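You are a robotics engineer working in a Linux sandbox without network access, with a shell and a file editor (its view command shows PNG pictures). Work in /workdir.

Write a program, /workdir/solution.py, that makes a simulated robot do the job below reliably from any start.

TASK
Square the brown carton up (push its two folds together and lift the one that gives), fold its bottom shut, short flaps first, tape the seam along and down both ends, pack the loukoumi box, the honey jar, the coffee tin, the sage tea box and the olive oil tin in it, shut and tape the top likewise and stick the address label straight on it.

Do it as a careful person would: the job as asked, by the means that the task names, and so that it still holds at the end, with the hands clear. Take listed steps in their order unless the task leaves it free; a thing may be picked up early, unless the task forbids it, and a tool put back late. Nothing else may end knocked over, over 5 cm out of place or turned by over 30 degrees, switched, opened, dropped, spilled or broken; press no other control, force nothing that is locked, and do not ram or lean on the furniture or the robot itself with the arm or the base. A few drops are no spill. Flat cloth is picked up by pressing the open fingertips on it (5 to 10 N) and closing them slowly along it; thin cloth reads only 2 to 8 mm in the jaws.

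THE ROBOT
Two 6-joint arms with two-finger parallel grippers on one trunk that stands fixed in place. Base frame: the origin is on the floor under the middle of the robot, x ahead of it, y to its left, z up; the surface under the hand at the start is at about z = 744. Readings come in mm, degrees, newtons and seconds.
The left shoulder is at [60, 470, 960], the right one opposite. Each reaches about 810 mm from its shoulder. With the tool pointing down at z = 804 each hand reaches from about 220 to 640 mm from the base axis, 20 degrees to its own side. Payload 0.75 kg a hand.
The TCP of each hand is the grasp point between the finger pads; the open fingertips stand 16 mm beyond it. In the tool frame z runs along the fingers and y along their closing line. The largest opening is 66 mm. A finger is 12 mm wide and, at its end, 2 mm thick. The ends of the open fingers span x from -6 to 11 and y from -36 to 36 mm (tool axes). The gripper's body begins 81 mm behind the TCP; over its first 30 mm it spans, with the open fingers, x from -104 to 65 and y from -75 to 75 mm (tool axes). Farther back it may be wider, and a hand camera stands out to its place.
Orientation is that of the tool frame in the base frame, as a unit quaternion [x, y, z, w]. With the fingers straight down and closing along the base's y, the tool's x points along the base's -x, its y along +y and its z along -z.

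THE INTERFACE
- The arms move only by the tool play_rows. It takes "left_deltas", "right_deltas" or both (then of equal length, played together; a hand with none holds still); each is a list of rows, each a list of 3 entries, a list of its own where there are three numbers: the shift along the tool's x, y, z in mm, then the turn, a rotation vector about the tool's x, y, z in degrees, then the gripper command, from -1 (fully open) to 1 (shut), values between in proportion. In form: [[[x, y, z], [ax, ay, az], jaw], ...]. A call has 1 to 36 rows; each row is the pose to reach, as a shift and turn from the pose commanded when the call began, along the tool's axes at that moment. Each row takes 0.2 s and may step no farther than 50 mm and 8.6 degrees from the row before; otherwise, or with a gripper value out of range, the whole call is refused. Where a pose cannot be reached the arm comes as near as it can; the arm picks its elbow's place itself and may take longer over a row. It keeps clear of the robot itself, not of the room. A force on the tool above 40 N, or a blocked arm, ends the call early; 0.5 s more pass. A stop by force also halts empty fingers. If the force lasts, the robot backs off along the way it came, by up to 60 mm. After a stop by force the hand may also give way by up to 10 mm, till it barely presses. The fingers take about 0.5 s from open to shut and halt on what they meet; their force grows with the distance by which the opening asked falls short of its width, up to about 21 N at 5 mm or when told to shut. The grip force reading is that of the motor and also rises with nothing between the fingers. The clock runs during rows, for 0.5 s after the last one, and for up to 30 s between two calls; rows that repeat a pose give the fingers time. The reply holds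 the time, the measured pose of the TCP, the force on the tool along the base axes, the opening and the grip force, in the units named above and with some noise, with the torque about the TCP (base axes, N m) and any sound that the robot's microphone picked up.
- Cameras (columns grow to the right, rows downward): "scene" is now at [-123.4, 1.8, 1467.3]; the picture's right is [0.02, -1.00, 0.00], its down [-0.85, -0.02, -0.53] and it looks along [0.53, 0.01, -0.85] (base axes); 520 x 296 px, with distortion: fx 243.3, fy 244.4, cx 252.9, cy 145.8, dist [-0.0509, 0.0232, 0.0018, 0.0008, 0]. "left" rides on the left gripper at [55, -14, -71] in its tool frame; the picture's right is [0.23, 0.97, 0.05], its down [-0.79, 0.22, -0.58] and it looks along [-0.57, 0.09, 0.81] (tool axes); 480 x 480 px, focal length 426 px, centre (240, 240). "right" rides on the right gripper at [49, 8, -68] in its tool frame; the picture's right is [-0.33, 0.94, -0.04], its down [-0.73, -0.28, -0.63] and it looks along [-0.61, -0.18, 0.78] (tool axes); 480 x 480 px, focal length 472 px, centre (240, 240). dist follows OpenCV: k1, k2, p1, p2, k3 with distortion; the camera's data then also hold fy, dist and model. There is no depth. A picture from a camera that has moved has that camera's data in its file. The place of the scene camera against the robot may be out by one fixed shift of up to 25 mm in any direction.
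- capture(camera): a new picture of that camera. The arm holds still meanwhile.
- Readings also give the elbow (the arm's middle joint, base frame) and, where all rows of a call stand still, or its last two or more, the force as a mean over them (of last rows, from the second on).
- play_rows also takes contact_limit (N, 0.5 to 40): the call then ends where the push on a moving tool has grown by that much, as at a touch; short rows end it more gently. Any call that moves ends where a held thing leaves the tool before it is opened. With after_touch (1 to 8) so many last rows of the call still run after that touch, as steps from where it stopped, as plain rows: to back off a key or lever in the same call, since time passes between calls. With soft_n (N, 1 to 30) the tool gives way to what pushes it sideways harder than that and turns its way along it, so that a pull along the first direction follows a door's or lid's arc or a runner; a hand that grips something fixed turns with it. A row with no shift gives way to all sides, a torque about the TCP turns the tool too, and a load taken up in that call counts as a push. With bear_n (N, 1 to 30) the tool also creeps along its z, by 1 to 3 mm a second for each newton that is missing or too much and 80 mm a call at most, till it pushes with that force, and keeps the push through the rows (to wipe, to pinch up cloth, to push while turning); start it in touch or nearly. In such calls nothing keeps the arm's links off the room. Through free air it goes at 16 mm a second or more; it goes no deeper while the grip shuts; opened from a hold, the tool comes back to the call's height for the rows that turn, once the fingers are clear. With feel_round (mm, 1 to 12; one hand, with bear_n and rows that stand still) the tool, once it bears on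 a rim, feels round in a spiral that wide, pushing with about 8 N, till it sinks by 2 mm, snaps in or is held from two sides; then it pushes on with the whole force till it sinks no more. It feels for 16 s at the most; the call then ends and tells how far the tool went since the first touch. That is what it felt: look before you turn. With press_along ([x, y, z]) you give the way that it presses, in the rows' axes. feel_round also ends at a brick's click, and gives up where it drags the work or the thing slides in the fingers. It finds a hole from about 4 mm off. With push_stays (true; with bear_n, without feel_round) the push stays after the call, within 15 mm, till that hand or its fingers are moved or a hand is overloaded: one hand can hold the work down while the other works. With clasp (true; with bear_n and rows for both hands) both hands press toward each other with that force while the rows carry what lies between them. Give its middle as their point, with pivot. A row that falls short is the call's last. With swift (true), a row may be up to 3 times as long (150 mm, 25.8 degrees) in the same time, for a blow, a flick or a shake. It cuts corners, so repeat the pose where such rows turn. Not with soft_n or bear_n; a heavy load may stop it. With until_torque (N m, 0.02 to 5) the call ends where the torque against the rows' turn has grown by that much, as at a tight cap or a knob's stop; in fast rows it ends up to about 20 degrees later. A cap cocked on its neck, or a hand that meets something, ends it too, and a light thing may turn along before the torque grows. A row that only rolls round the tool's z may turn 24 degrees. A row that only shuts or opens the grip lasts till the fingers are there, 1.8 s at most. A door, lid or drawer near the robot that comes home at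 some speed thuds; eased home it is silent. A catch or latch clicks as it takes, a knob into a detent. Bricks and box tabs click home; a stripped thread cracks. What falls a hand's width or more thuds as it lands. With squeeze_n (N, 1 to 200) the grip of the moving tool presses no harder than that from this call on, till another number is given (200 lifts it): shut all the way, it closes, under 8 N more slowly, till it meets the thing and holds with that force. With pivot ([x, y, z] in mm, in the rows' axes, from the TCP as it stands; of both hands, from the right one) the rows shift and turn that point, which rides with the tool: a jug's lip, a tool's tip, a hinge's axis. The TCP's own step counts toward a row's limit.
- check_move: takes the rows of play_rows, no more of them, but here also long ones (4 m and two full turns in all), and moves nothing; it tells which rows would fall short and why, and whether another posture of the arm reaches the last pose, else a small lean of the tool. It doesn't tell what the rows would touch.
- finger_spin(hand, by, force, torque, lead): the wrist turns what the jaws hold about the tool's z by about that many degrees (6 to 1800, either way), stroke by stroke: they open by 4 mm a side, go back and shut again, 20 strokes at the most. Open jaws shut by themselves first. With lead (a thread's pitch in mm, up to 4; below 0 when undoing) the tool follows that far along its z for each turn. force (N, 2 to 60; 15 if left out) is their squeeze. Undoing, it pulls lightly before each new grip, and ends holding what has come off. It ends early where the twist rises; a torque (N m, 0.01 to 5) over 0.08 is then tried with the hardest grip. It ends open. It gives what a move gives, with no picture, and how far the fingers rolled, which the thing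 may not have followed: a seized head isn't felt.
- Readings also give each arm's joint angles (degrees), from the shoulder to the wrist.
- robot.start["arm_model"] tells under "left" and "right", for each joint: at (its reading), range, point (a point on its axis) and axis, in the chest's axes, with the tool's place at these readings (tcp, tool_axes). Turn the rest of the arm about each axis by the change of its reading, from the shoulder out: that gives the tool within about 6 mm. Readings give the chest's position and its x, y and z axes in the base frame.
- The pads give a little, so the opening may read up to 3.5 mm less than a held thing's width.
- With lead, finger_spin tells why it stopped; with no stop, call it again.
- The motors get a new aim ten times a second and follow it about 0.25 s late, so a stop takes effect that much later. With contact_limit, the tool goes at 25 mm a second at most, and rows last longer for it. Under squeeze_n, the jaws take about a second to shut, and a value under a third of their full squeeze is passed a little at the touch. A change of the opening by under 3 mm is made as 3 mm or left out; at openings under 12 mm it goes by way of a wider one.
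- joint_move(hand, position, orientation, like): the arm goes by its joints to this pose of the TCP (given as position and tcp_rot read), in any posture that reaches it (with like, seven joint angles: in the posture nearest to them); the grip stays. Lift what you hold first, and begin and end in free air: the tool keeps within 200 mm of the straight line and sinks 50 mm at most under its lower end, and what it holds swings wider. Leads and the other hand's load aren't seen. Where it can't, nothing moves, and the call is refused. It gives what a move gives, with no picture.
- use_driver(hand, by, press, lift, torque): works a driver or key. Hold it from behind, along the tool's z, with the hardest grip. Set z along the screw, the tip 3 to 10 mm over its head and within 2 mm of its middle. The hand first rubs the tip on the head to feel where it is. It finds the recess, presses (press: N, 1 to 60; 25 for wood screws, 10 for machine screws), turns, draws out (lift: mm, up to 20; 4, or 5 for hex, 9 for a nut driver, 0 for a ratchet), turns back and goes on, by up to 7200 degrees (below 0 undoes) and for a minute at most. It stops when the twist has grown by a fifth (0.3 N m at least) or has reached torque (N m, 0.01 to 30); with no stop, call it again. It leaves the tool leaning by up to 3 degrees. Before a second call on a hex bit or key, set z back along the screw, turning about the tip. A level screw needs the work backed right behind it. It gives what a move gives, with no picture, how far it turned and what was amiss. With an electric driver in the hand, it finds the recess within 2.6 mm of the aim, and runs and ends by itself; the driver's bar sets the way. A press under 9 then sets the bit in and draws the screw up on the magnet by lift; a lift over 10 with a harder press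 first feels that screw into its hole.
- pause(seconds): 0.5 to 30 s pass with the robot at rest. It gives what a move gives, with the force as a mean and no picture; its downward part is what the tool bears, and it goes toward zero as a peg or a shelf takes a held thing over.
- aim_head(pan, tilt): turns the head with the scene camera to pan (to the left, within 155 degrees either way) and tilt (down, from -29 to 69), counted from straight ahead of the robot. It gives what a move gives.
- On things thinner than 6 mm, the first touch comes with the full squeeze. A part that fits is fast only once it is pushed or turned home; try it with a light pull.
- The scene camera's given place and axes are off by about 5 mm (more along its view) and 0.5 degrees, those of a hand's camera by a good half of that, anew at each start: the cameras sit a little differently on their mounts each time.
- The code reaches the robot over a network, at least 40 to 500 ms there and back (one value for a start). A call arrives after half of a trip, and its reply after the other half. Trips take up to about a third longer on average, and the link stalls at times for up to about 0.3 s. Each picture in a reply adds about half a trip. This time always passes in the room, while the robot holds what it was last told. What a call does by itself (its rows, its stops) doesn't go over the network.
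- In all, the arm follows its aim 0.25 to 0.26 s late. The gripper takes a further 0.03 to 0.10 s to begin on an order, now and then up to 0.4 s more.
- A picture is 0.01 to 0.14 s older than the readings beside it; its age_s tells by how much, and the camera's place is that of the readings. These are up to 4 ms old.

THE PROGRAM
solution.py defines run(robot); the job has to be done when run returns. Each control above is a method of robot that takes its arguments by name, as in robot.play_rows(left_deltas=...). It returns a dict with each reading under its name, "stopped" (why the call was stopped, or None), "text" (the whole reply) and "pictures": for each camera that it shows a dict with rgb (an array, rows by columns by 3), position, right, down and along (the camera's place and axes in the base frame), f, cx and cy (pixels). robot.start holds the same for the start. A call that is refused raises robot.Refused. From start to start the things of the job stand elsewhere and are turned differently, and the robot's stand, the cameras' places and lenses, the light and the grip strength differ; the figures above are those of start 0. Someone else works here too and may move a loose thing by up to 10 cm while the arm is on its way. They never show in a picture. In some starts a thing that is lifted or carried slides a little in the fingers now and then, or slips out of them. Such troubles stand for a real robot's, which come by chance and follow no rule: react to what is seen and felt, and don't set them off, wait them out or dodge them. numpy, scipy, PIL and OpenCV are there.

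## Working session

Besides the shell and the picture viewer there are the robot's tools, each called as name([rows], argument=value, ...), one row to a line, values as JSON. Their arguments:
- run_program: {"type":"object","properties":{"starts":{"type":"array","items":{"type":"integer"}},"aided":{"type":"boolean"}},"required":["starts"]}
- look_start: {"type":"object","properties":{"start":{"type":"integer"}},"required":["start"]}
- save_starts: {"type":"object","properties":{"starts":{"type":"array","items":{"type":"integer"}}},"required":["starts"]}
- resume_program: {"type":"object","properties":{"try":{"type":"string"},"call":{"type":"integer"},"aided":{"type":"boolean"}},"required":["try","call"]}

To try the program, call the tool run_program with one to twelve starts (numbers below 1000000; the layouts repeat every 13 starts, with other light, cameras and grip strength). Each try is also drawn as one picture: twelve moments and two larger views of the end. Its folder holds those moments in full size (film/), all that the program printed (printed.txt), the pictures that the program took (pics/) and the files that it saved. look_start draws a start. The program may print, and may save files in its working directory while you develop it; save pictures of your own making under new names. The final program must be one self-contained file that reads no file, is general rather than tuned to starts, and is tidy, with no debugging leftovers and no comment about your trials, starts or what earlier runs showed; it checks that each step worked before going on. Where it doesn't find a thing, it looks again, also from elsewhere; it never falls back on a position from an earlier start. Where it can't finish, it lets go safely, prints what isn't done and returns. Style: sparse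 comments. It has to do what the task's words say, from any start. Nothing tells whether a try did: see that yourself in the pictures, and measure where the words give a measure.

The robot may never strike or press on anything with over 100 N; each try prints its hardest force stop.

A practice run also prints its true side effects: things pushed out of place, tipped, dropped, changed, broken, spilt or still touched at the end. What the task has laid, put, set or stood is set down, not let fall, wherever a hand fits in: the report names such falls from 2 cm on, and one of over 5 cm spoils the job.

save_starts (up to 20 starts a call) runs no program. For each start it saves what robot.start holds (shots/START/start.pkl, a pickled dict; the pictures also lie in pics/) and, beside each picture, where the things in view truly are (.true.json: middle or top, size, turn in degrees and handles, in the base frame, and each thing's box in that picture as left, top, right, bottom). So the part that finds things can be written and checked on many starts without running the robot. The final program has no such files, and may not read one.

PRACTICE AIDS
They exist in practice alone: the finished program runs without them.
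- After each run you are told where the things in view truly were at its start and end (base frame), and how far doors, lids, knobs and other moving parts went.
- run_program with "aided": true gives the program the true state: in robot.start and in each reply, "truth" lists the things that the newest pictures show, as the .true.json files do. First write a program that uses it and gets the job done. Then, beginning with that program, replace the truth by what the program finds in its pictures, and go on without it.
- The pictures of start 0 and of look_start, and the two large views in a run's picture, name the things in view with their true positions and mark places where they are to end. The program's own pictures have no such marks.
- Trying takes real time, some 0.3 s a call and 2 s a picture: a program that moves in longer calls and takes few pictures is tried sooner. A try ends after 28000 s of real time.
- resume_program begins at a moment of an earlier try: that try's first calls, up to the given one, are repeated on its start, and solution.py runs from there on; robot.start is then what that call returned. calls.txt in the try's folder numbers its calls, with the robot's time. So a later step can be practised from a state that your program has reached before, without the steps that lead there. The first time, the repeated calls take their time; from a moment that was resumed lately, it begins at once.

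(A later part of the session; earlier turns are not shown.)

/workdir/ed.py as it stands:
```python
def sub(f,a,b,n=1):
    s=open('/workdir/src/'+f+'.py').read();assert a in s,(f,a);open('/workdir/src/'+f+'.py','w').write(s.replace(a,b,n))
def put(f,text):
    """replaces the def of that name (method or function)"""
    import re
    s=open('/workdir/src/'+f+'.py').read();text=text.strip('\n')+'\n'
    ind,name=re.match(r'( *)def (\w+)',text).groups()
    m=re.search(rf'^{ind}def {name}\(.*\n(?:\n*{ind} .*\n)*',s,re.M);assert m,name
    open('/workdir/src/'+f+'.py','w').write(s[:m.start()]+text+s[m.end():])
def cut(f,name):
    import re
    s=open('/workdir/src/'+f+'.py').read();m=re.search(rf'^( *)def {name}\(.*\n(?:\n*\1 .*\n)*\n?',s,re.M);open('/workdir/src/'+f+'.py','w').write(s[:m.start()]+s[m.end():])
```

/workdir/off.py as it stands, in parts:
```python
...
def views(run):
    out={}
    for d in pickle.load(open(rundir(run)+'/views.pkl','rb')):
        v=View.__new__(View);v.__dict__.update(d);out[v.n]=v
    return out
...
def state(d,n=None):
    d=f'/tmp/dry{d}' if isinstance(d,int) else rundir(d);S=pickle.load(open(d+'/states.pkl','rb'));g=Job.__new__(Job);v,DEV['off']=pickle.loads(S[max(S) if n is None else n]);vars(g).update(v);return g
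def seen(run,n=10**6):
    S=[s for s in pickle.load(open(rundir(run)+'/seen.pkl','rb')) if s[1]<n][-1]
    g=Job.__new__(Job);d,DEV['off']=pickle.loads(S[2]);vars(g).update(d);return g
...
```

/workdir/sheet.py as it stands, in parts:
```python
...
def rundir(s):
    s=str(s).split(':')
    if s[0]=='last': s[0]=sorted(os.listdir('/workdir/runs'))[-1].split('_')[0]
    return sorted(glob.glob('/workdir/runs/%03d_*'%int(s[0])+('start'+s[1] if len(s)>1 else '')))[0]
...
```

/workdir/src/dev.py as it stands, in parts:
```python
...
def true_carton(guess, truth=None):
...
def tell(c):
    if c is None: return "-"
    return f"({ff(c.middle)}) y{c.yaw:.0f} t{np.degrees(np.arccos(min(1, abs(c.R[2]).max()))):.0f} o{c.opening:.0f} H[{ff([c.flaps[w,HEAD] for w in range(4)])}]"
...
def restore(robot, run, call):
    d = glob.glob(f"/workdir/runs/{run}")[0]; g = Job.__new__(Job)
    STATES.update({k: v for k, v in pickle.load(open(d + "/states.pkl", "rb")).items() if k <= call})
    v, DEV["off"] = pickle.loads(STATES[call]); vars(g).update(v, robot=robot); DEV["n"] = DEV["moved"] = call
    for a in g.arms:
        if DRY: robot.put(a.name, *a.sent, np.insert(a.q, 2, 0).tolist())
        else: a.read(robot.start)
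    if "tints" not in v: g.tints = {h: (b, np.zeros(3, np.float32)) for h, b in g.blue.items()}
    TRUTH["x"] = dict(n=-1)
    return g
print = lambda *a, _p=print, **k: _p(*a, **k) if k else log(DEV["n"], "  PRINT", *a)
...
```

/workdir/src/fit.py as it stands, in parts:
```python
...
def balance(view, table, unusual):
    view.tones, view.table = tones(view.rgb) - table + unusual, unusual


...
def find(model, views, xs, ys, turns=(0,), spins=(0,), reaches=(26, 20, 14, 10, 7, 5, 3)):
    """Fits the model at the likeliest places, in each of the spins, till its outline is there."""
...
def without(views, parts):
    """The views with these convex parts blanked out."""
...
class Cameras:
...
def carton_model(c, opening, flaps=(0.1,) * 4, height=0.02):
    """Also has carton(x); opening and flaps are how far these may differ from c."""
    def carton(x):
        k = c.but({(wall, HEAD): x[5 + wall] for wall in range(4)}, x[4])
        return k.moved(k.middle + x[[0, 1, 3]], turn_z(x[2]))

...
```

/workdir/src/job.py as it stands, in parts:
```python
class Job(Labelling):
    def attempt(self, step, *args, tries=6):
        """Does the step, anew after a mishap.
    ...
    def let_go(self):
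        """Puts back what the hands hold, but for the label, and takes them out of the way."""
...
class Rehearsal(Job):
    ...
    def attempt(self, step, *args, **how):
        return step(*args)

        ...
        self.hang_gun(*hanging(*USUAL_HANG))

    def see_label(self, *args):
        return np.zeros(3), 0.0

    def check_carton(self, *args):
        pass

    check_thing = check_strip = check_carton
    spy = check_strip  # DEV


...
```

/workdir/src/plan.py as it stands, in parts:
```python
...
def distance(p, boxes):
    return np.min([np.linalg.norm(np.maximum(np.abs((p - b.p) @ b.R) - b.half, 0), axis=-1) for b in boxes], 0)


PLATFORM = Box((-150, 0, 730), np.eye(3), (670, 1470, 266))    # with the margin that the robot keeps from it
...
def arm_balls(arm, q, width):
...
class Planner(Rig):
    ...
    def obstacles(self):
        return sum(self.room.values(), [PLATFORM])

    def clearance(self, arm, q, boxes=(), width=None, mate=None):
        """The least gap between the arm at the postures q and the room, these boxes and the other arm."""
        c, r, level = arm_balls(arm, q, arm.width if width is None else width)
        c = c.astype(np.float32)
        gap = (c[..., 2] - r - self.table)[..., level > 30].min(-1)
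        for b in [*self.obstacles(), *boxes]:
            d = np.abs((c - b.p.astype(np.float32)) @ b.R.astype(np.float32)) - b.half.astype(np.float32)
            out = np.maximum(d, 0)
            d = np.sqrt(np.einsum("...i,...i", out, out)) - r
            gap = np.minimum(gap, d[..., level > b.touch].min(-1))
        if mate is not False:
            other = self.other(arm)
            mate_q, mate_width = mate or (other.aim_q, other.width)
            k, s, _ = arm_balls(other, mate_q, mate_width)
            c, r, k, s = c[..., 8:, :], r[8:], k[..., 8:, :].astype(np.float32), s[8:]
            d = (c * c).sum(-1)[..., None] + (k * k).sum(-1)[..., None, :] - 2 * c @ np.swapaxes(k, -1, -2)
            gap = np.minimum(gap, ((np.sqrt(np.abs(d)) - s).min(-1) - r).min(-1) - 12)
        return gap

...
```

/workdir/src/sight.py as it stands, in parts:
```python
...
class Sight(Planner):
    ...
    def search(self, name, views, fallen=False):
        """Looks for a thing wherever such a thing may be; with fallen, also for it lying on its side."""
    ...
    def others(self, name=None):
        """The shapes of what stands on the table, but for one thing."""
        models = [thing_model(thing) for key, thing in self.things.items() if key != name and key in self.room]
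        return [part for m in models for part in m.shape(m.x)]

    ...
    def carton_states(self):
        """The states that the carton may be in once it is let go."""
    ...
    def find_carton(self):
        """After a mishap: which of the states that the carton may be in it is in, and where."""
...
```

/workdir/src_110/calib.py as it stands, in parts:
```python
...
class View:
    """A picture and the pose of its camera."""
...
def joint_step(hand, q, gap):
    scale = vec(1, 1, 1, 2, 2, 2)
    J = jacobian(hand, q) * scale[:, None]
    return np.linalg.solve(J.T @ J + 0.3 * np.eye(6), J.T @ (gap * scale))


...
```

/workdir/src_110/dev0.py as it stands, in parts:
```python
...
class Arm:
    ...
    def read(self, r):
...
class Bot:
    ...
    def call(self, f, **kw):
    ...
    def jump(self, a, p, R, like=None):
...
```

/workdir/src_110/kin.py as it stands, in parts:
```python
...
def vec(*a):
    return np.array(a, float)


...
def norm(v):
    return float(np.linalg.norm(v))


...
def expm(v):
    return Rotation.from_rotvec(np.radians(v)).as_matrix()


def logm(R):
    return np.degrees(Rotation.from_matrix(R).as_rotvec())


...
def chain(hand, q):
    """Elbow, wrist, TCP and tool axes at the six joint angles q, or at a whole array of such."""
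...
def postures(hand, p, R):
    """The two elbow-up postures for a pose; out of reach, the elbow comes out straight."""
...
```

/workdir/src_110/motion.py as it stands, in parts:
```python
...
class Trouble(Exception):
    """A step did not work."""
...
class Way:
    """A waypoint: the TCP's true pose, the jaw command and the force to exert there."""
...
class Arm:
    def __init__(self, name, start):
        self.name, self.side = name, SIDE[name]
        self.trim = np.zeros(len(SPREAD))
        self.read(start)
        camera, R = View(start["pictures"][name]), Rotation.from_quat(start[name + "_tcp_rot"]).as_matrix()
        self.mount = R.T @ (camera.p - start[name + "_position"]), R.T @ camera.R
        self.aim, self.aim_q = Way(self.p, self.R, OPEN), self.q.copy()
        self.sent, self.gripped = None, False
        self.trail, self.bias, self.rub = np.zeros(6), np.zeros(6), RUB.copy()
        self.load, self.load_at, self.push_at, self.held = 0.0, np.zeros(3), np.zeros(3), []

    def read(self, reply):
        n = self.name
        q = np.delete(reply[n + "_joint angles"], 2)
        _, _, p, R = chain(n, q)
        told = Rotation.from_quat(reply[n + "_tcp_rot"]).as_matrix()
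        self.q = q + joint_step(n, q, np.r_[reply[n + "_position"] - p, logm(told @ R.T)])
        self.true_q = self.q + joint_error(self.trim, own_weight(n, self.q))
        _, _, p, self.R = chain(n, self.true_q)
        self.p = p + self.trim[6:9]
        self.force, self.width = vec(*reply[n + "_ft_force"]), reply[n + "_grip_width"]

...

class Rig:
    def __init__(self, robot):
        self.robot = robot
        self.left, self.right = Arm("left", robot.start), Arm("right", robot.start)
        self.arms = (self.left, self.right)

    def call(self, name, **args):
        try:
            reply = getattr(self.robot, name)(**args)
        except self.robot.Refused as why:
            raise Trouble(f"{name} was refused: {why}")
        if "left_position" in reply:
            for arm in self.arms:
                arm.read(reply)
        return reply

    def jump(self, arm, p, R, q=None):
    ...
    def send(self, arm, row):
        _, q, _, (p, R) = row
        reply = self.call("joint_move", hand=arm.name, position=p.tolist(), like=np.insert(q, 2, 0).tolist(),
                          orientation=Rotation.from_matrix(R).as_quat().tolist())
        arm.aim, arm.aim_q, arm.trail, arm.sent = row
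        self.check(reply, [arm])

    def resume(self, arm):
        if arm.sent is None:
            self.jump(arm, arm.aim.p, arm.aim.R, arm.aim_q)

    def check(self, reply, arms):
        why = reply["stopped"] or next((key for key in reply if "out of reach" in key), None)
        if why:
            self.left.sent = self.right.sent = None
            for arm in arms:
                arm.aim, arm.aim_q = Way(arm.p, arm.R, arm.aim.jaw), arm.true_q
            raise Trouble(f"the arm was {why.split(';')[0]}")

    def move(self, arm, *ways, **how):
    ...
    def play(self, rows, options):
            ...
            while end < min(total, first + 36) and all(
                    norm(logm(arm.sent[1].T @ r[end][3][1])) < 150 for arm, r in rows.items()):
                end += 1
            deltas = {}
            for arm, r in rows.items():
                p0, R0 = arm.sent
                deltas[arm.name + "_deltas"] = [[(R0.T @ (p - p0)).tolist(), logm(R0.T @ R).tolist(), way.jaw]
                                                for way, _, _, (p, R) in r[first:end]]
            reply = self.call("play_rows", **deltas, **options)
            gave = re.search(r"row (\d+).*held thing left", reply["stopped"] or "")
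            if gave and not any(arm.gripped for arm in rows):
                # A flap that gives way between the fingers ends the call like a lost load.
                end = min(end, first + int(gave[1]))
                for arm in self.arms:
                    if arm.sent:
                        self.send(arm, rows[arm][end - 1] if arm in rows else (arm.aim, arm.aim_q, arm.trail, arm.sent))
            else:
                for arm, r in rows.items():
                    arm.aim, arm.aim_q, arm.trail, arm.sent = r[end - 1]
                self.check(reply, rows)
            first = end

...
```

```bash
cd /workdir && sed -n '93,97p' runs/115_start188/calls.txt | cut -c1-400; cat > t.py <<'E'
from off import *
R=pickle.load(open(rundir('115:188')+'/rec.pkl','rb'))
for r in R[-2:]:
    print(r['n'],r['f'],{k:v for k,v in r['r'].items() if 'right' not in k and 'chest' not in k})
    print(r['left']['aim_q'],r['left']['q'],r['left']['sent'][0])
g=state('115:188',92);p0,R0=R[-2]['left']['sent'];q=R[-2]['left']['q']
for d in R[-1]['kw']['left_deltas']:
    p=p0+R0@d[0];RR=R0@expm(vec(*d[1]));q=min(postures('left',p,RR),key=lambda k:abs(k-q).sum());e,w,_,_=chain('left',q)
    c,r,l=arm_balls(g.left,q,0);c=c-g.left.trim[6:9];dd=distance(c,[PLATFORM])-r
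    k,s,_=arm_balls(g.right,g.right.q,16)
    print(p,q,'wrist',w,'plat %.0f ball %d'%(dd.min(),dd.argmin()),c[dd.argmin()],r[dd.argmin()],'mate %.0f'%(np.linalg.norm(c[:,None]-k,axis=2)-r[:,None]-s).min())
print(g.left.trim)
E
python3 t.py
```

```text
93 263.0 s play_rows
94 269.4 s play_rows
93 play_rows {'stopped': None, 'time_s': 263.0, 'left_position': [285.7, 11.0, 823.5], 'left_tcp_rot': [0.672, 0.35, -0.163, 0.632], 'left_ft_force': [2.3, -3.4, 3.5], 'left_moment': [0.24, 0.05, 0.06], 'left_grip_width': 0.0, 'left_gripper_force': 21.3, 'left_joint angles': [55.8, 42.1, 0.0, 123.0, -22.6, -67.7, -42.3], 'left_elbow': [198.1, 267.1, 1143.1], "left joints allow a turn about the tool's z of": [20.0, -210.0], 'head pan, tilt': [-9.0, 50.0], 'pictures': {}}
[ 54.4  41.3 123.1 -18.8 -67.1 -40. ] [ 55.8  41.9 123.2 -22.7 -67.7 -42.3] [283.3   9.5 827.4]
94 play_rows {'stopped': None, 'time_s': 269.4, 'left_position': [261.5, -37.1, 828.2], 'left_tcp_rot': [0.674, 0.345, -0.156, 0.634], 'left_ft_force': [2.7, -6.2, -9.4], 'left_moment': [0.26, 0.09, 0.11], 'left_grip_width': 0.0, 'left_gripper_force': 20.8, 'left_joint angles': [63.7, 42.9, 0.0, 116.9, -14.7, -61.9, -44.0], 'left_elbow': [170.0, 248.0, 1139.1], 'left hand out of reach, approached as far as the arm can': "row 28 (row 28: the arm would meet the robot's body; short by 5.0 mm and 0.0 degrees)", "left joints allow a turn about the tool's z of": [30.0, 0.0], 'head pan, tilt': [-9.0, 50.0], 'pictures': {}}
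[ 54.4  41.3 123.1 -18.8 -67.1 -40. ] [ 63.6  42.8 117.1 -14.7 -62.  -44. ] [285.4   7.1 842.4]
[282.9   0.3 831.7] [ 57.4  41.4 122.1 -20.7 -67.  -42.4] wrist [236.8 193.1 857.9] plat 12 ball 46 [198.4  96.9 888.3] 17.0 mate 288
[279.5  -6.1 832.2] [ 58.5  41.5 121.4 -19.6 -66.3 -42.8] wrist [233.4 186.7 858.2] plat 10 ball 46 [194.8  90.5 888.4] 17.0 mate 283
[276.2 -12.5 832.6] [ 59.6  41.7 120.6 -18.5 -65.6 -43.1] wrist [230.  180.3 858.6] plat 9 ball 32 [208.   64.2 804.1] 14.0 mate 277
[272.8 -18.9 833. ] [ 60.6  41.8 119.7 -17.4 -64.9 -43.2] wrist [226.6 173.9 859. ] plat 6 ball 32 [204.7  57.7 804.5] 14.0 mate 272
[269.5 -25.4 833.5] [ 61.7  42.  118.8 -16.4 -64.1 -43.4] wrist [223.2 167.5 859.3] plat 2 ball 32 [201.3  51.3 804.9] 14.0 mate 267
[268.9 -32.7 834. ] [ 62.3  42.3 117.5 -15.8 -63.1 -43.3] wrist [222.6 160.2 859.7] plat 2 ball 32 [200.8  44.  805.3] 14.0 mate 260
[268.4 -40.  834.5] [ 63.   42.7 116.1 -15.2 -62.  -43.3] wrist [221.9 152.8 860.2] plat 1 ball 32 [200.2  36.6 805.8] 14.0 mate 254
[267.8 -47.3 835. ] [ 63.6  43.1 114.7 -14.6 -61.  -43.4] wrist [221.3 145.5 860.6] plat 1 ball 32 [199.7  29.3 806.2] 14.0 mate 247
[267.3 -54.6 835.5] [ 64.2  43.5 113.2 -14.  -59.9 -43.4] wrist [220.6 138.2 861. ] plat 0 ball 32 [199.2  21.9 806.6] 14.0 mate 240
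[266.8 -61.9 836. ] [ 64.7  43.9 111.8 -13.5 -58.9 -43.5] wrist [220.  130.9 861.5] plat -0 ball 32 [198.6  14.6 807. ] 14.0 mate 234
[269.4 -68.3 836.6] [ 64.8  44.3 110.2 -13.4 -57.8 -42.9] wrist [222.3 124.5 861.9] plat 2 ball 32 [200.9   8.  807.8] 14.0 mate 227
[272.  -74.6 837.2] [ 64.9  44.8 108.5 -13.4 -56.7 -42.5] wrist [224.7 118.1 862.4] plat 4 ball 32 [203.3   1.5 808.5] 14.0 mate 220
[274.7 -80.9 837.8] [ 65.   45.3 106.9 -13.4 -55.6 -42.3] wrist [227.  111.7 862.8] plat 7 ball 32 [205.9  -4.9 809. ] 14.0 mate 213
[277.4 -87.2 838.3] [ 65.1  45.8 105.2 -13.3 -54.5 -42.1] wrist [229.4 105.4 863.3] plat 9 ball 32 [208.5 -11.3 809.5] 14.0 mate 207
[282.5 -91.2 838.5] [ 64.6  46.3 103.8 -14.3 -53.6 -41.7] wrist [235.1 101.4 863.6] plat 15 ball 32 [214.  -15.  809.5] 14.0 mate 201
[288.  -95.3 838.8] [ 64.2  46.9 102.2 -14.8 -52.7 -41.3] wrist [240.   97.2 863.9] plat 18 ball 46 [202.1   0.7 894.1] 17.0 mate 196
[293.4 -99.5 839.2] [ 63.9  47.4 100.7 -15.2 -51.7 -40.9] wrist [244.9  92.9 864.2] plat 21 ball 46 [207.2  -3.7 894.4] 17.0 mate 190
[ 298.9 -103.6  839.5] [ 63.5  47.9  99.1 -15.7 -50.8 -40.5] wrist [249.9  88.7 864.6] plat 25 ball 46 [212.3  -8.  894.7] 17.0 mate 185
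[294.1 -97.  853.8] [ 63.8  45.5 102.  -14.8 -52.2 -41.6] wrist [244.3  95.6 874.7] plat 26 ball 32 [225.3 -22.  822.4] 14.0 mate 189
[288.1 -90.8 852.9] [ 64.1  44.8 104.  -14.5 -53.5 -42. ] wrist [239.1 101.9 874. ] plat 21 ball 32 [219.5 -15.6 821.6] 14.0 mate 196
[282.3 -84.5 852.1] [ 64.3  44.1 106.  -14.2 -54.8 -42.4] wrist [233.9 108.4 873.3] plat 15 ball 32 [214.   -9.1 820.8] 14.0 mate 204
[276.9 -78.1 851.2] [ 64.5  43.5 108.  -13.9 -56.1 -42.7] wrist [229.1 114.9 872.5] plat 10 ball 32 [208.8  -2.4 820.1] 14.0 mate 212
[271.6 -71.6 850.4] [ 64.8  42.9 109.9 -13.6 -57.3 -43.1] wrist [224.3 121.5 871.8] plat 5 ball 32 [203.6   4.2 819.3] 14.0 mate 220
[270.2 -64.  849.4] [ 64.3  42.4 111.6 -14.2 -58.5 -43.2] wrist [223.6 129.3 871.1] plat 4 ball 32 [202.5  12.2 818.4] 14.0 mate 228
[267.9 -56.7 848.5] [ 64.1  42.  113.3 -14.6 -59.7 -43.3] wrist [222.1 136.7 870.4] plat 2 ball 32 [200.6  19.7 817.6] 14.0 mate 235
[266.2 -49.4 847.7] [ 63.8  41.5 115.  -14.8 -60.9 -43.5] wrist [220.6 144.1 869.7] plat -0 ball 32 [198.9  27.2 816.9] 14.0 mate 243
[264.6 -42.  846.9] [ 63.5  41.1 116.7 -15.  -62.  -43.6] wrist [219.1 151.5 869.1] plat -2 ball 32 [197.2  34.6 816.2] 14.0 mate 250
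[262.9 -34.6 846.1] [ 63.1  40.7 118.3 -15.3 -63.2 -43.8] wrist [217.6 158.9 868.4] plat -3 ball 32 [195.6  42.  815.5] 14.0 mate 258
[266.6 -27.7 845.5] [ 62.   40.5 119.3 -16.4 -64.  -43.1] wrist [221.4 165.9 867.9] plat -0 ball 32 [199.   48.9 815.4] 14.0 mate 263
[270.4 -20.7 844.9] [ 60.9  40.3 120.2 -17.5 -64.8 -42.7] wrist [225.2 172.8 867.3] plat 4 ball 32 [202.6  55.8 815. ] 14.0 mate 269
[274.1 -13.7 844.2] [ 59.8  40.1 121.1 -18.7 -65.6 -42.5] wrist [229.  179.8 866.8] plat 7 ball 32 [206.4  62.8 814.4] 14.0 mate 274
[277.9  -6.8 843.6] [ 58.6  39.9 122.  -19.9 -66.4 -42.3] wrist [232.8 186.8 866.3] plat 11 ball 32 [210.1  69.8 813.9] 14.0 mate 280
[281.6   0.2 843. ] [ 57.4  39.8 122.8 -21.1 -67.1 -42.2] wrist [236.6 193.7 865.8] plat 15 ball 32 [213.9  76.8 813.3] 14.0 mate 286
[285.4   7.1 842.4] [ 56.2  39.7 123.6 -22.3 -67.8 -42.1] wrist [240.4 200.7 865.4] plat 19 ball 32 [217.6  83.8 812.8] 14.0 mate 292
[-1.7 -0.2 -0.5  3.6  0.5  2.4  0.3  3.5 -0.3 -0.  -0.3 -0.2  1.6 -0.6  1.2 -0.   0.1 -0. ]
```

```bash
cd /workdir && cp -r src src_115 && cat > t.py <<'E'
from ed import *
sub('motion','''        self.sent, self.gripped = None, False
''','''        self.sent, self.adrift, self.gripped = self.told, True, False
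''')
sub('motion','''        camera, R = View(start["pictures"][name]), Rotation.from_quat(start[name + "_tcp_rot"]).as_matrix()
        self.mount = R.T @ (camera.p - start[name + "_position"]), R.T @ camera.R
''','''        camera, (p, R) = View(start["pictures"][name]), self.told
        self.mount = R.T @ (camera.p - p), R.T @ camera.R
''')
sub('motion','''        told = Rotation.from_quat(reply[n + "_tcp_rot"]).as_matrix()
        self.q = q + joint_step(n, q, np.r_[reply[n + "_position"] - p, logm(told @ R.T)])
''','''        self.told = vec(*reply[n + "_position"]), Rotation.from_quat(reply[n + "_tcp_rot"]).as_matrix()
        self.q = q + joint_step(n, q, np.r_[self.told[0] - p, logm(self.told[1] @ R.T)])
''')
sub('motion','''        if "left_position" in reply:
            for arm in self.arms:
                arm.read(reply)
        return reply
''','''        for arm in self.arms if "left_position" in reply else ():
            arm.read(reply)
            if stop_of(reply):
                arm.sent, arm.adrift = arm.told, True
        return reply
''')
sub('motion','''class Rig:
''','''def stop_of(reply):
    return reply["stopped"] or next((key for key in reply if "out of reach" in key), None)


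class Rig:
''')
sub('motion','''        arm.aim, arm.aim_q, arm.trail, arm.sent = row
        self.check(reply, [arm])

    def resume(self, arm):
        if arm.sent is None:
            self.jump(arm, arm.aim.p, arm.aim.R, arm.aim_q)

    def check(self, reply, arms):
        why = reply["stopped"] or next((key for key in reply if "out of reach" in key), None)
        if why:
            self.left.sent = self.right.sent = None
            for arm in arms:
                arm.aim, arm.aim_q = Way(arm.p, arm.R, arm.aim.jaw), arm.true_q
            raise Trouble(f"the arm was {why.split(';')[0]}")
''','''        if not stop_of(reply):
            arm.aim, arm.aim_q, arm.trail, arm.sent, arm.adrift = *row, False
        self.check(reply, [arm])

    def resume(self, arm):
        """A stop leaves the commanded pose known only roughly, till a move by the joints sets it."""
        if arm.adrift:
            with suppress(Trouble):
                self.jump(arm, arm.aim.p, arm.aim.R, arm.aim_q)

    def check(self, reply, arms):
        if stop_of(reply):
            for arm in arms:
                arm.aim, arm.aim_q = Way(arm.p, arm.R, arm.aim.jaw), arm.true_q
            raise Trouble(f"a move ended early ({stop_of(reply).split(';')[0]})")
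''')
sub('motion','''            reply = self.call("play_rows", **deltas, **options)
            gave = re.search(r"row (\\d+).*held thing left", reply["stopped"] or "")
            if gave and not any(arm.gripped for arm in rows):
                # A flap that gives way between the fingers ends the call like a lost load.
                end = min(end, first + int(gave[1]))
                for arm in self.arms:
                    if arm.sent:
                        self.send(arm, rows[arm][end - 1] if arm in rows else (arm.aim, arm.aim_q, arm.trail, arm.sent))
            else:
                for arm, r in rows.items():
                    arm.aim, arm.aim_q, arm.trail, arm.sent = r[end - 1]
                self.check(reply, rows)
''','''            resting = {arm: (arm.aim, arm.aim_q, arm.trail, arm.sent) for arm in self.arms if not arm.adrift}
            reply = self.call("play_rows", **deltas, **options)
            gave = re.search(r"row (\\d+).*held thing left", reply["stopped"] or "")
            if gave and not any(arm.gripped for arm in rows):
                # A flap that gives way between the fingers ends the call like a lost load.
                end = min(end, first + int(gave[1]))
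                for arm, row in {**resting, **{arm: r[end - 1] for arm, r in rows.items()}}.items():
                    self.send(arm, row)
            else:
                for arm, r in rows.items():
                    arm.aim, arm.aim_q, arm.trail, sent = r[end - 1]
                    arm.sent = arm.told if stop_of(reply) else sent
                self.check(reply, rows)
''')
sub('job','check_thing = check_strip = check_carton','resume = check_thing = check_strip = check_carton')
sub('plan','''        c, r, level = arm_balls(arm, q, arm.width if width is None else width)
        c = c.astype(np.float32)
        gap = (c[..., 2] - r - self.table)[..., level > 30].min(-1)
''','''        c, r, level = arm_balls(arm, q, arm.width if width is None else width)
        c = c.astype(np.float32)
        as_read = chain(arm.name, q - arm.trim[:6])[2] - chain(arm.name, q)[2] - arm.trim[6:9]
        gap = np.minimum((c[..., 2] - r - self.table)[..., level > 30].min(-1),
                         (distance(c + np.float32(as_read)[..., None, :], [PLATFORM]) - r)[..., r < 30].min(-1))
''')
sub('dev','''        else: a.read(robot.start)
''','''        else: a.read(robot.start)
        if not hasattr(a, "adrift"): a.adrift = a.sent is None; a.sent = a.sent or a.told
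''')
E
python3 t.py; grep -n "\.sent\|the arm was" src/*.py | grep -v "^src/dev\|^src/motion"; cat dry.py | head -60
```

```text
src/job.py:181:            arm.aim, arm.aim_q, arm.trail, arm.sent = r[-1]
src/plan.py:174:        rows = [(arm.aim, arm.aim_q, arm.trail, arm.sent)]
"""dry.py START | RUN[:start] CALL : kinematic dry run of solution.py"""
import sys,os,pickle,json,glob,runpy,copy
from off import *
class Fake:
    class Refused(Exception): pass
    def __init__(s):
        s.start=S;s.s={k:v for k,v in S.items() if k not in('pictures','truth')};s.s['text']='time';s.s['stopped']=None;s.t=0
    def put(s,h,p,R,near=None):
        near=np.delete(near or s.s[h+'_joint angles'],2)
        q=sorted(postures(h,p,R),key=lambda q:np.abs(wrap(q-near)).sum())[0]
        s.s[h+'_joint angles']=np.insert(q,2,0).tolist();s.s[h+'_position']=p.tolist();s.s[h+'_tcp_rot']=Rotation.from_matrix(R).as_quat().tolist()
    def joint_move(s,hand,position,orientation,like):
        s.put(hand,vec(*position),Rotation.from_quat(orientation).as_matrix(),like);return dict(s.s)
    def play_rows(s,**k):
        for h in SIDE:
            p,R=vec(*s.s[h+'_position']),Rotation.from_quat(s.s[h+'_tcp_rot']).as_matrix();pd,pr=np.zeros(3),np.eye(3)
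            for d,r,j in k.get(h+'_deltas',[]):
                if norm(d-pd)>50 or norm(logm(pr.T@expm(r)))>8.6: raise s.Refused(f'row too long {h} {norm(d-pd):.0f} {norm(logm(pr.T@expm(r))):.1f} row {k[h+"_deltas"].index([d,r,j])}')
                pd,pr=vec(*d),expm(r);s.put(h,p+R@pd,R@pr);s.s[h+'_grip_width']=33*(1-j)
        return dict(s.s)
    def capture(s,camera): return dict(pictures=S['pictures'],truth=S['truth'])
    def aim_head(s,**k): return dict(s.s)
    pause=aim_head
for st in sys.argv[1:]:
    S=shot(int(st))[0];S['truth']=[];os.environ['ST']=st
    d='/tmp/dry'+('f'+os.environ['FUZZ'] if 'FUZZ' in os.environ else st);os.makedirs(d,exist_ok=True);os.chdir(d)
    G={'__name__':'sol'};exec(compile(open(os.environ.get('SOL','/workdir/solution.py')).read(),'/workdir/solution.py','exec'),G);G['run'](Fake())
    print(st,open('log.txt').read().strip().split(chr(10))[-1],flush=True)
```

```bash
cd /workdir && cat > t.py <<'E'
from ed import *
sub('plan','''        c, r, level = arm_balls(arm, q, arm.width if width is None else width)
        c = c.astype(np.float32)
        as_read = chain(arm.name, q - arm.trim[:6])[2] - chain(arm.name, q)[2] - arm.trim[6:9]
        gap = np.minimum((c[..., 2] - r - self.table)[..., level > 30].min(-1),
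                         (distance(c + np.float32(as_read)[..., None, :], [PLATFORM]) - r)[..., r < 30].min(-1))
        for b in [*self.obstacles(), *boxes]:
            d = np.abs((c - b.p.astype(np.float32)) @ b.R.astype(np.float32)) - b.half.astype(np.float32)
''','''        (c, as_read), r, level = arm_balls(arm, np.array([q, q - arm.trim[:6]]), arm.width if width is None else width)
        c, as_read = np.float32([c, as_read - arm.trim[6:9]])    # the robot avoids its body by its readings
        gap = (c[..., 2] - r - self.table)[..., level > 30].min(-1)
        for centres, b in [(as_read, PLATFORM), *product([c], [*self.obstacles(), *boxes])]:
            d = np.abs((centres - b.p.astype(np.float32)) @ b.R.astype(np.float32)) - b.half.astype(np.float32)
''')
E
python3 t.py; cat fuzz; cat cal/fuzz.txt | wc; ls runs/11[25]_*/states.pkl | sed 's#^#/workdir/#' >> cal/fuzz.txt; cat > e2.py <<'E'
def main(robot):
    g=restore(robot,'115_start188',94)
    g.let_go();g.find_carton()
    g.attempt(g.square_up)
    return g
E
./mk e2.py
```

```text
#!/bin/bash
# fuzz FROM TO
cd /workdir; export OMP_NUM_THREADS=1 OPENBLAS_NUM_THREADS=1; cp solution.py /tmp/fz_solution.py
echo "$@" | tr ' ' '\n' | xargs -P2 -I{} sh -c 'FUZZ={} SOL=/tmp/fz_solution.py python3 dry.py 0 > /tmp/fz{}.txt 2>&1'
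for k in "$@"; do if grep -q -E "FAIL|TROUBLE" /tmp/dryf$k/log.txt; then echo "$k $(grep FUZZ /tmp/dryf$k/log.txt) :: $(grep TROUBLE /tmp/dryf$k/log.txt | cut -d' ' -f5- | uniq -c | tr -s ' \n' ' ' | cut -c1-200) $(grep FAIL /tmp/dryf$k/log.txt | cut -c1-200)"; fi; done
     25      26     969
```

resume_program(try="runs/115_start188", call=94, aided=true)

```text
start 188: the program ran to its end; ended at 387 s after 52 calls; force stops 0; side effects: none; picture: runs/116_start188/film.png
truly, at the start (base frame, mm): brown carton middle [312.0, -180.0, 733.0], turned -110.0 degrees; loukoumi box middle [293.0, 139.0, 747.0], turned 126.0 degrees; brown carton inside top [270.0, -165.0, 815.0], turned -110.0 degrees; honey jar middle [382.0, 77.0, 762.0], turned 154.0 degrees; coffee tin middle [436.0, 216.0, 765.0], turned 58.0 degrees; sage tea box middle [415.0, 337.0, 764.0], turned 27.0 degrees; olive oil tin middle [314.0, 350.0, 765.0], turned -105.0 degrees; address label middle [579.0, 48.0, 806.0], turned -64.0 degrees; brown carton left wall middle [326.0, -142.0, 740.0], turned to 2.0 degrees (shut 90.0, open 0.0); brown carton left bottom flap middle [244.0, -113.0, 740.0], turned to 0.0 degrees (shut 90.0, open 0.0); brown carton left top flap middle [408.0, -172.0, 740.0], turned to 0.0 degrees (shut 90.0, open 0.0); brown carton front bottom flap middle [226.0, -149.0, 733.0], turned to 0.0 degrees (shut 90.0, open 0.0); brown carton front top flap middle [398.0, -211.0, 733.0], turned to 0.0 degrees (shut 90.0, open 0.0); brown carton back wall middle [258.0, -330.0, 742.0], turned to 178.0 degrees (shut 90.0, open 0.0); brown carton back bottom flap middle [172.0, -300.0, 742.0], turned to 0.0 degrees (shut 90.0, open 0.0); brown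 carton back top flap middle [344.0, -361.0, 742.0], turned to 0.0 degrees (shut 90.0, open 0.0)
truly, at the end (base frame, mm): brown carton middle [434.0, -118.0, 733.0], turned -122.0 degrees; loukoumi box middle [293.0, 139.0, 747.0], turned 126.0 degrees; honey jar middle [382.0, 77.0, 762.0], turned 154.0 degrees; sage tea box middle [415.0, 337.0, 764.0], turned 27.0 degrees; olive oil tin middle [314.0, 350.0, 765.0], turned -105.0 degrees; address label middle [579.0, 48.0, 806.0], turned -64.0 degrees; brown carton left bottom flap middle [415.0, 0.0, 814.0], turned to 35.5 degrees (shut 90.0, open 0.0); brown carton left wall middle [495.0, -22.0, 815.0], turned to 84.1 degrees (shut 90.0, open 0.0); brown carton back bottom flap middle [349.0, -85.0, 898.0], turned to -1.3 degrees (shut 90.0, open 0.0); brown carton right wall middle [366.0, -229.0, 815.0], turned to 84.1 degrees (shut 90.0, open 0.0); brown carton right bottom flap middle [292.0, -183.0, 816.0], turned to -0.0 degrees (shut 90.0, open 0.0); brown carton front bottom flap middle [356.0, -70.0, 733.0], turned to -1.4 degrees (shut 90.0, open 0.0); brown carton right top flap middle [440.0, -275.0, 814.0], turned to -0.0 degrees (shut 90.0, open 0.0); brown carton back wall middle [427.0, -133.0, 896.0], turned to 95.9 degrees (shut 90.0, open 0.0); brown carton back top flap middle [504.0, -181.0, 895.0], turned to 0.1 degrees (shut 90.0, open 0.0); brown carton left top flap middle [569.0, -69.0, 814.0], turned to -0.0 degrees (shut 90.0, open 0.0)
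truly, parts that move: brown carton left wall turns from 90 (shut) to 0 (open) degrees: 2 at the start, 2 to 109.2 on the way, 84.1 at the end; brown carton left bottom flap turns from 90 (shut) to 0 (open) degrees: 0 at the start, 0 to 35.5 on the way, 35.5 at the end; brown carton left top flap turns from 90 (shut) to 0 (open) degrees: 0 at the start, 0 to 0 on the way, -0 at the end; brown carton front bottom flap turns from 90 (shut) to 0 (open) degrees: 0 at the start, -4.8 to 0 on the way, -1.4 at the end; brown carton front top flap turns from 90 (shut) to 0 (open) degrees: 0 at the start, 0 to 1.5 on the way, 1.5 at the end; brown carton back wall turns from 90 (shut) to 0 (open) degrees: 178 at the start, 70.8 to 178 on the way, 95.9 at the end; brown carton back bottom flap turns from 90 (shut) to 0 (open) degrees: 0 at the start, -11.5 to 0.1 on the way, -1.3 at the end; brown carton back top flap turns from 90 (shut) to 0 (open) degrees: 0 at the start, 0 to 0.1 on the way, 0.1 at the end
```

```bash
cd /workdir && ./lr 116:188 94 140 170
```

```text
== 94 let_go 193s
96 l p [290 -29 850] e [1 -2.5 18.8] F [3 -8 -9] w 12.1
98 l p [288 -23 970] e [-0.7 3.4 12.7] F [1 -1 -12] w 11.7
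99 r p [378 -308 907] e [3.8 2.8 3 ] F [-0 -2 5] w 15.8
100 r p [372 -310 897] e [-1.8 1.2 -7.1] F [1 -0 3] w 28.7
101 r p [368 -330 947] e [-0.6 2.4 -0.9] F [0 1 -7] w 28.7
 chose l 0 of 1 score -1.3 gap 166.6 tilt 0 toward -180 [-1 -17 111 0 85 -1]
102 l p [289 -25 970] e [-0.4 1.6 12.2] F [-4 9 1] w 11.9
103 l p [329 477 1041] e [-0.7 -2.8 0.6] F [0 -1 -6] w 65.8
 chose r 0 of 1 score -0.4 gap 166.9 tilt 0 toward -180 [-2 -17 112 0 84 -2]
104 r p [331 -478 1039] e [1 2 -0.7] F [1 1 -5] w 65.8
 chose l 11 of 270 score -6.7 gap 30.2 tilt 79 toward -73 [53 4 118 -46 -28 -149]
105 l p [480 251 1035] e [-0.6 -0.1 -2 ] F [2 -1 5] w 65.8
106 l p [317 18 1056] e [-0.7 -1.6 -1.4] F [-0 0 3] w 65.8
 chose r 13 of 270 score -5.2 gap 30.5 tilt 2 toward -2 [23 -15 108 -1 85 -70]
108 r p [325 -362 1050] e [0.9 1.2 -2 ] F [-4 -3 -3] w 65.8
 chose l 0 of 1 score -1.5 gap 166.6 tilt 0 toward -180 [-1 -17 111 0 85 -1]
110 l p [471 355 1025] e [0.7 0.2 -1.5] F [1 -0 -6] w 65.8
111 l p [330 479 1040] e [-0.3 -1.3 -0.3] F [1 -1 -6] w 65.8
 chose r 0 of 1 score -0.7 gap 31.9 tilt 0 toward -180 [-2 -17 112 0 84 -2]
112 r p [330 -478 1039] e [-0.4 1.6 -0.7] F [1 -0 4] w 65.8
 C 113 (415 -111 809) y-112 t0 o62 H[10 2 -17 36] 0.24/565 0.48/469 err (2 5 -35) y-0.0 o-17 H[nan 2 -16 nan]
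== 113 square_up 235s
== 113 unfold 235s
 chose l 1 of 6 score -2.8 gap 17.1 tilt 46 toward -112 [37 53 66 53 60 -102]
114 l p [442 35 875] e [0 -0.5 3.6] F [-11 9 0] w 16.3
 chose r 0 of 20 score -1.4 gap 43.3 tilt 35 toward 68 [31 -3 135 48 28 13]
115 r p [312 -282 981] e [0.8 1.3 -0.3] F [7 2 0] w 16.0
 dbg still 45 225 2 0 1
117 l p [444 36 799] e [1.3 0.5 0.9] F [3 -2 4] w 2.6
117 r p [311 -284 908] e [-0.4 -0.3 0.1] F [2 -0 5] w 16.0
118 l p [440 38 779] e [-1.9 2.7 -3.8] F [-9 9 4] w 2.6
118 r p [312 -284 892] e [0.2 -0.3 -0.1] F [1 0 5] w 16.0
119 l p [441 38 777] e [-1.6 2.8 -3.2] F [-8 8 3] w 2.6
119 r p [312 -284 890] e [0.4 -0.3 0.3] F [1 -2 5] w 16.0
120 l p [441 38 775] e [-1.8 2.7 -3.2] F [-8 8 4] w 2.6
120 r p [311 -284 888] e [-0.5 -0.2 0.1] F [2 0 4] w 16.0
121 l p [441 38 773] e [-1.5 3 -3.2] F [-9 9 4] w 2.6
121 r p [311 -283 886] e [-0.2 0.4 0 ] F [2 1 3] w 16.0
122 l p [440 38 771] e [-2 2.9 -3.5] F [-11 10 4] w 2.6
122 r p [311 -283 883] e [-0.9 0.5 -0.5] F [0 1 5] w 16.0
123 l p [443 36 772] e [0.5 0.8 -0.9] F [-3 3 3] w 2.6
123 r p [311 -283 882] e [-0.1 0.3 -0.3] F [2 -1 5] w 16.0
124 l p [443 36 771] e [0.6 0.5 0.7] F [-2 3 4] w 2.6
124 r p [311 -283 880] e [-0.8 0.5 0.3] F [2 -0 4] w 16.0
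125 l p [442 37 767] e [-0.6 1.5 -1.9] F [-11 10 4] w 2.6
125 r p [310 -284 878] e [-1 0 0.4] F [1 0 4] w 16.0
126 l p [442 36 766] e [-0.1 0.8 -0.8] F [-11 11 4] w 2.6
126 r p [310 -284 876] e [-1.5 -0.2 0.1] F [2 0 5] w 16.0
127 l p [443 36 765] e [0.7 0.3 0.2] F [-9 9 4] w 2.6
127 r p [310 -284 874] e [-1.1 -0.3 0.6] F [1 0 5] w 16.0
 dbg table 22 8 -13 -33 -56 -48 -52 -99 -108 -118 990 59 43 21 1 -25 -43 -57 -76 -99 -115 990
128 l p [442 30 775] e [1.6 0.5 0.3] F [-10 10 4] w 2.6
128 r p [315 -276 886] e [0.6 -0.5 0.2] F [-5 -4 2] w 16.0
129 l p [426 16 776] e [-14 -14 1.3] F [-8 8 3] w 2.6
129 r p [316 -271 888] e [1.2 4.3 2.6] F [-3 -1 1] w 16.0
 C 132 (401 -126 818) y-108 t0 o81 H[5 2 -17 36] 0.70/331 err (-5 3 -1) y0.1 o0 H[8 2 -16 2]
133 l p [432 14 808] e [-0.7 0.7 -1.1] F [4 -0 2] w 2.6
133 r p [329 -235 892] e [-4.7 -5.2 -11.5] F [-6 -6 1] w 15.6
 spy 134 (412 -122 817) y-108 t0 o96 H[0 0 -2 34] tips -124 -23 -20 | 125 -43 61 F 4 0 2 | -6 -6 1
135 l p [450 55 880] e [0.1 -0.4 -0 ] F [0 -0 -6] w 2.6
 spy 136 (419 -113 817) y-111 t0 o85 H[nan 0 -1 34] tips -156 -32 51 | 137 -43 61 F 0 0 -6 | -5 -4 0
 C 139 (418 -113 818) y-111 t0 o85 H[0 0 0 1] 0.71/248 err (-1 1 1) y0.2 o-0 H[nan 0 1 -33]
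== 139 lock 277s
 chose l 152 of 256 score -2.1 gap 11.7 tilt 82 toward -66 [41 34 127 -28 -65 9]
140 l p [381 84 863] e [1 -1.7 -1.2] F [2 -3 3] w 0.0
```

```bash
cd /workdir && python3 pick.py 116:188 3 0.9 107 109 113; cat > t.py <<'E'
from off import *
V=views('116:188');g=seen('116:188',113);vs=[V[113],V[107],V[109]]
for v in vs: balance(v,*g.tints[v.hand])
T={}
for v in vs: T.update(v.truth)
print(tell(g.carton),'true',tell(true_carton(g.carton,T)))
span=range(-140,141,14);vs=without(vs,g.others())
for c in g.carton_states():
    flaps = [0.1 if c.opening < 10 else 8] * 4
    m = find(carton_model(c, 0.1 + 4 * (c.opening > 10), flaps), vs, span, span, range(-40, 41, 10));print(tell(c),'->',tell(m.carton(m.x)),m.match,m.tries)
E
python3 t.py; cat src/carton.py
```

```text
(376 -169 818) y-102 t0 o92 H[-1 1 0 0] true (413 -116 844) y-112 t17 o79 H[-5 0 -1 34]
(376 -169 818) y-102 t0 o92 H[-1 1 0 0] -> (470 -164 817) y-112 t0 o101 H[5 3 -8 -8] 0.2491349480968858 575
(359 -251 742) y-102 t0 o3 H[-1 1 0 0] -> (475 -109 742) y-142 t0 o3 H[-1 1 0 0] 0.08188153310104529 571
(362 -238 782) y-102 t0 o33 H[-1 1 0 0] -> (414 -101 803) y-113 t0 o53 H[17 2 -29 0] 0.367816091954023 432
(373 -185 817) y-102 t0 o81 H[-1 1 0 36] -> (415 -111 809) y-112 t0 o62 H[10 2 -17 36] 0.4766949152542373 469


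# ---------------------------------------------------------------- the carton

LONG, SHORT, FLAP, BOARD = 240.0, 160.0, 81.0, 4.0
FRONT, RIGHT, BACK, LEFT = range(4)
HEAD, FOOT = -1, 1


class Carton:
    """p is the front wall's middle; the axes run to the right, from head to foot and toward the back wall.

    The head is the end that is being worked on: first the bottom, then the top."""

    def __init__(self, p, R, opening, flaps=None):
        self.p, self.R, self.opening = np.asarray(p, float), R, opening
        self.flaps = dict(flaps or {(wall, end): 0.0 for wall in range(4) for end in (HEAD, FOOT)})

    def but(self, flaps=None, opening=None):
        return Carton(self.p, self.R, self.opening if opening is None else opening, {**self.flaps, **(flaps or {})})

    def folded(self, front, short, rear):
        return self.but({(wall, HEAD): angle for wall, angle in enumerate((front, short, rear, short))})

    def moved(self, middle, turn=np.eye(3)):
        return Carton(middle + turn @ (self.p - self.middle), turn @ self.R, self.opening, self.flaps)

    def half_turned(self):
        """The same carton, with its walls named from the other side."""
        return Carton(self.p + SHORT * self.across, self.R * [-1, 1, -1], self.opening,
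                      {((wall + 2) % 4, end): f for (wall, end), f in self.flaps.items()})

    def upended(self):
        """The same carton, with its other end named the head."""
        return Carton(self.p + SHORT * self.across, self.R * [1, -1, -1], 180 - self.opening,
                      {((2 - wall) % 4, -end): f for (wall, end), f in self.flaps.items()})

    @property
    def yaw(self):
        return heading(self.R[:, 0])

    @property
    def stand(self):
        """The height of its middle when it stands on its foot."""
        return 52.5 if self.flaps[FRONT, FOOT] > 45 else 131.5

    @property
    def lying(self):
        return abs(self.R[2, 1]) < 0.5

    @property
    def across(self):
        return self.R @ vec(cosd(self.opening), 0, sind(self.opening))

    @property
    def middle(self):
        return self.p + SHORT / 2 * self.across

    def wall(self, wall):
        """The middle of a wall's inner face, the way along it, its outward normal, its length and its height."""
        a, d = self.R[:, 0], self.across
        along = (a, d, -a, -d)[wall]
        p = self.middle + (-SHORT * d, LONG * a, SHORT * d, -LONG * a)[wall] / 2
        return p, along, np.cross(self.R[:, 1], along), (LONG, SHORT)[wall % 2], (101.0, 93.0)[wall % 2]

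    def flap(self, wall, end, angle=None):
        """The middle of a flap's crease, the way along the crease, the way to its edge and its outward normal."""
        p, along, out, _, height = self.wall(wall)
        f, up = self.flaps[wall, end] if angle is None else angle, end * self.R[:, 1]
        return p + BOARD / 2 * out + height / 2 * up, along, up * cosd(f) - out * sind(f), out * cosd(f) + up * sind(f)

    def boards(self):
        boards = {}
        for wall in range(4):
            p, along, out, length, height = self.wall(wall)
            boards[wall] = Box(p + BOARD / 2 * out, np.column_stack([along, self.R[:, 1], out]), (length, height, BOARD))
            for end in (HEAD, FOOT):
                p, along, way, out = self.flap(wall, end)
                boards[wall, end] = Box(p + FLAP / 2 * way, np.column_stack([along, way, out]),
                                        (length - 8, FLAP, BOARD))
        return boards

    def boxes(self, *touch, depth=15.0):
        return [Box(b.p, b.R, 2 * b.half, depth * (key in touch)) for key, b in self.boards().items()]


CYLINDERS = ("honey jar", "coffee tin")


class Thing:
    """p is its middle; its length lies along yaw, and so does its top if it has toppled."""

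    toppled = False  # DEV

    def __init__(self, name, p, yaw, size, toppled=False):
        self.name, self.p, self.yaw, self.size = name, np.asarray(p, float), yaw, np.asarray(size, float)
        self.toppled, self.round = toppled, name in CYLINDERS and not toppled

    def at(self, p, yaw):
        return Thing(self.name, p, yaw, self.size, self.toppled)

    def upright(self):
        h, *base = self.size
        standing = Thing(self.name, self.p + (h - base[1]) / 2 * Z, self.yaw, (max(base), min(base), h))
        return standing if self.toppled else self

    def box(self):
        return Box(self.p, turn_z(self.yaw), self.size * (vec(.9, .9, 1) if self.round else 1))
```

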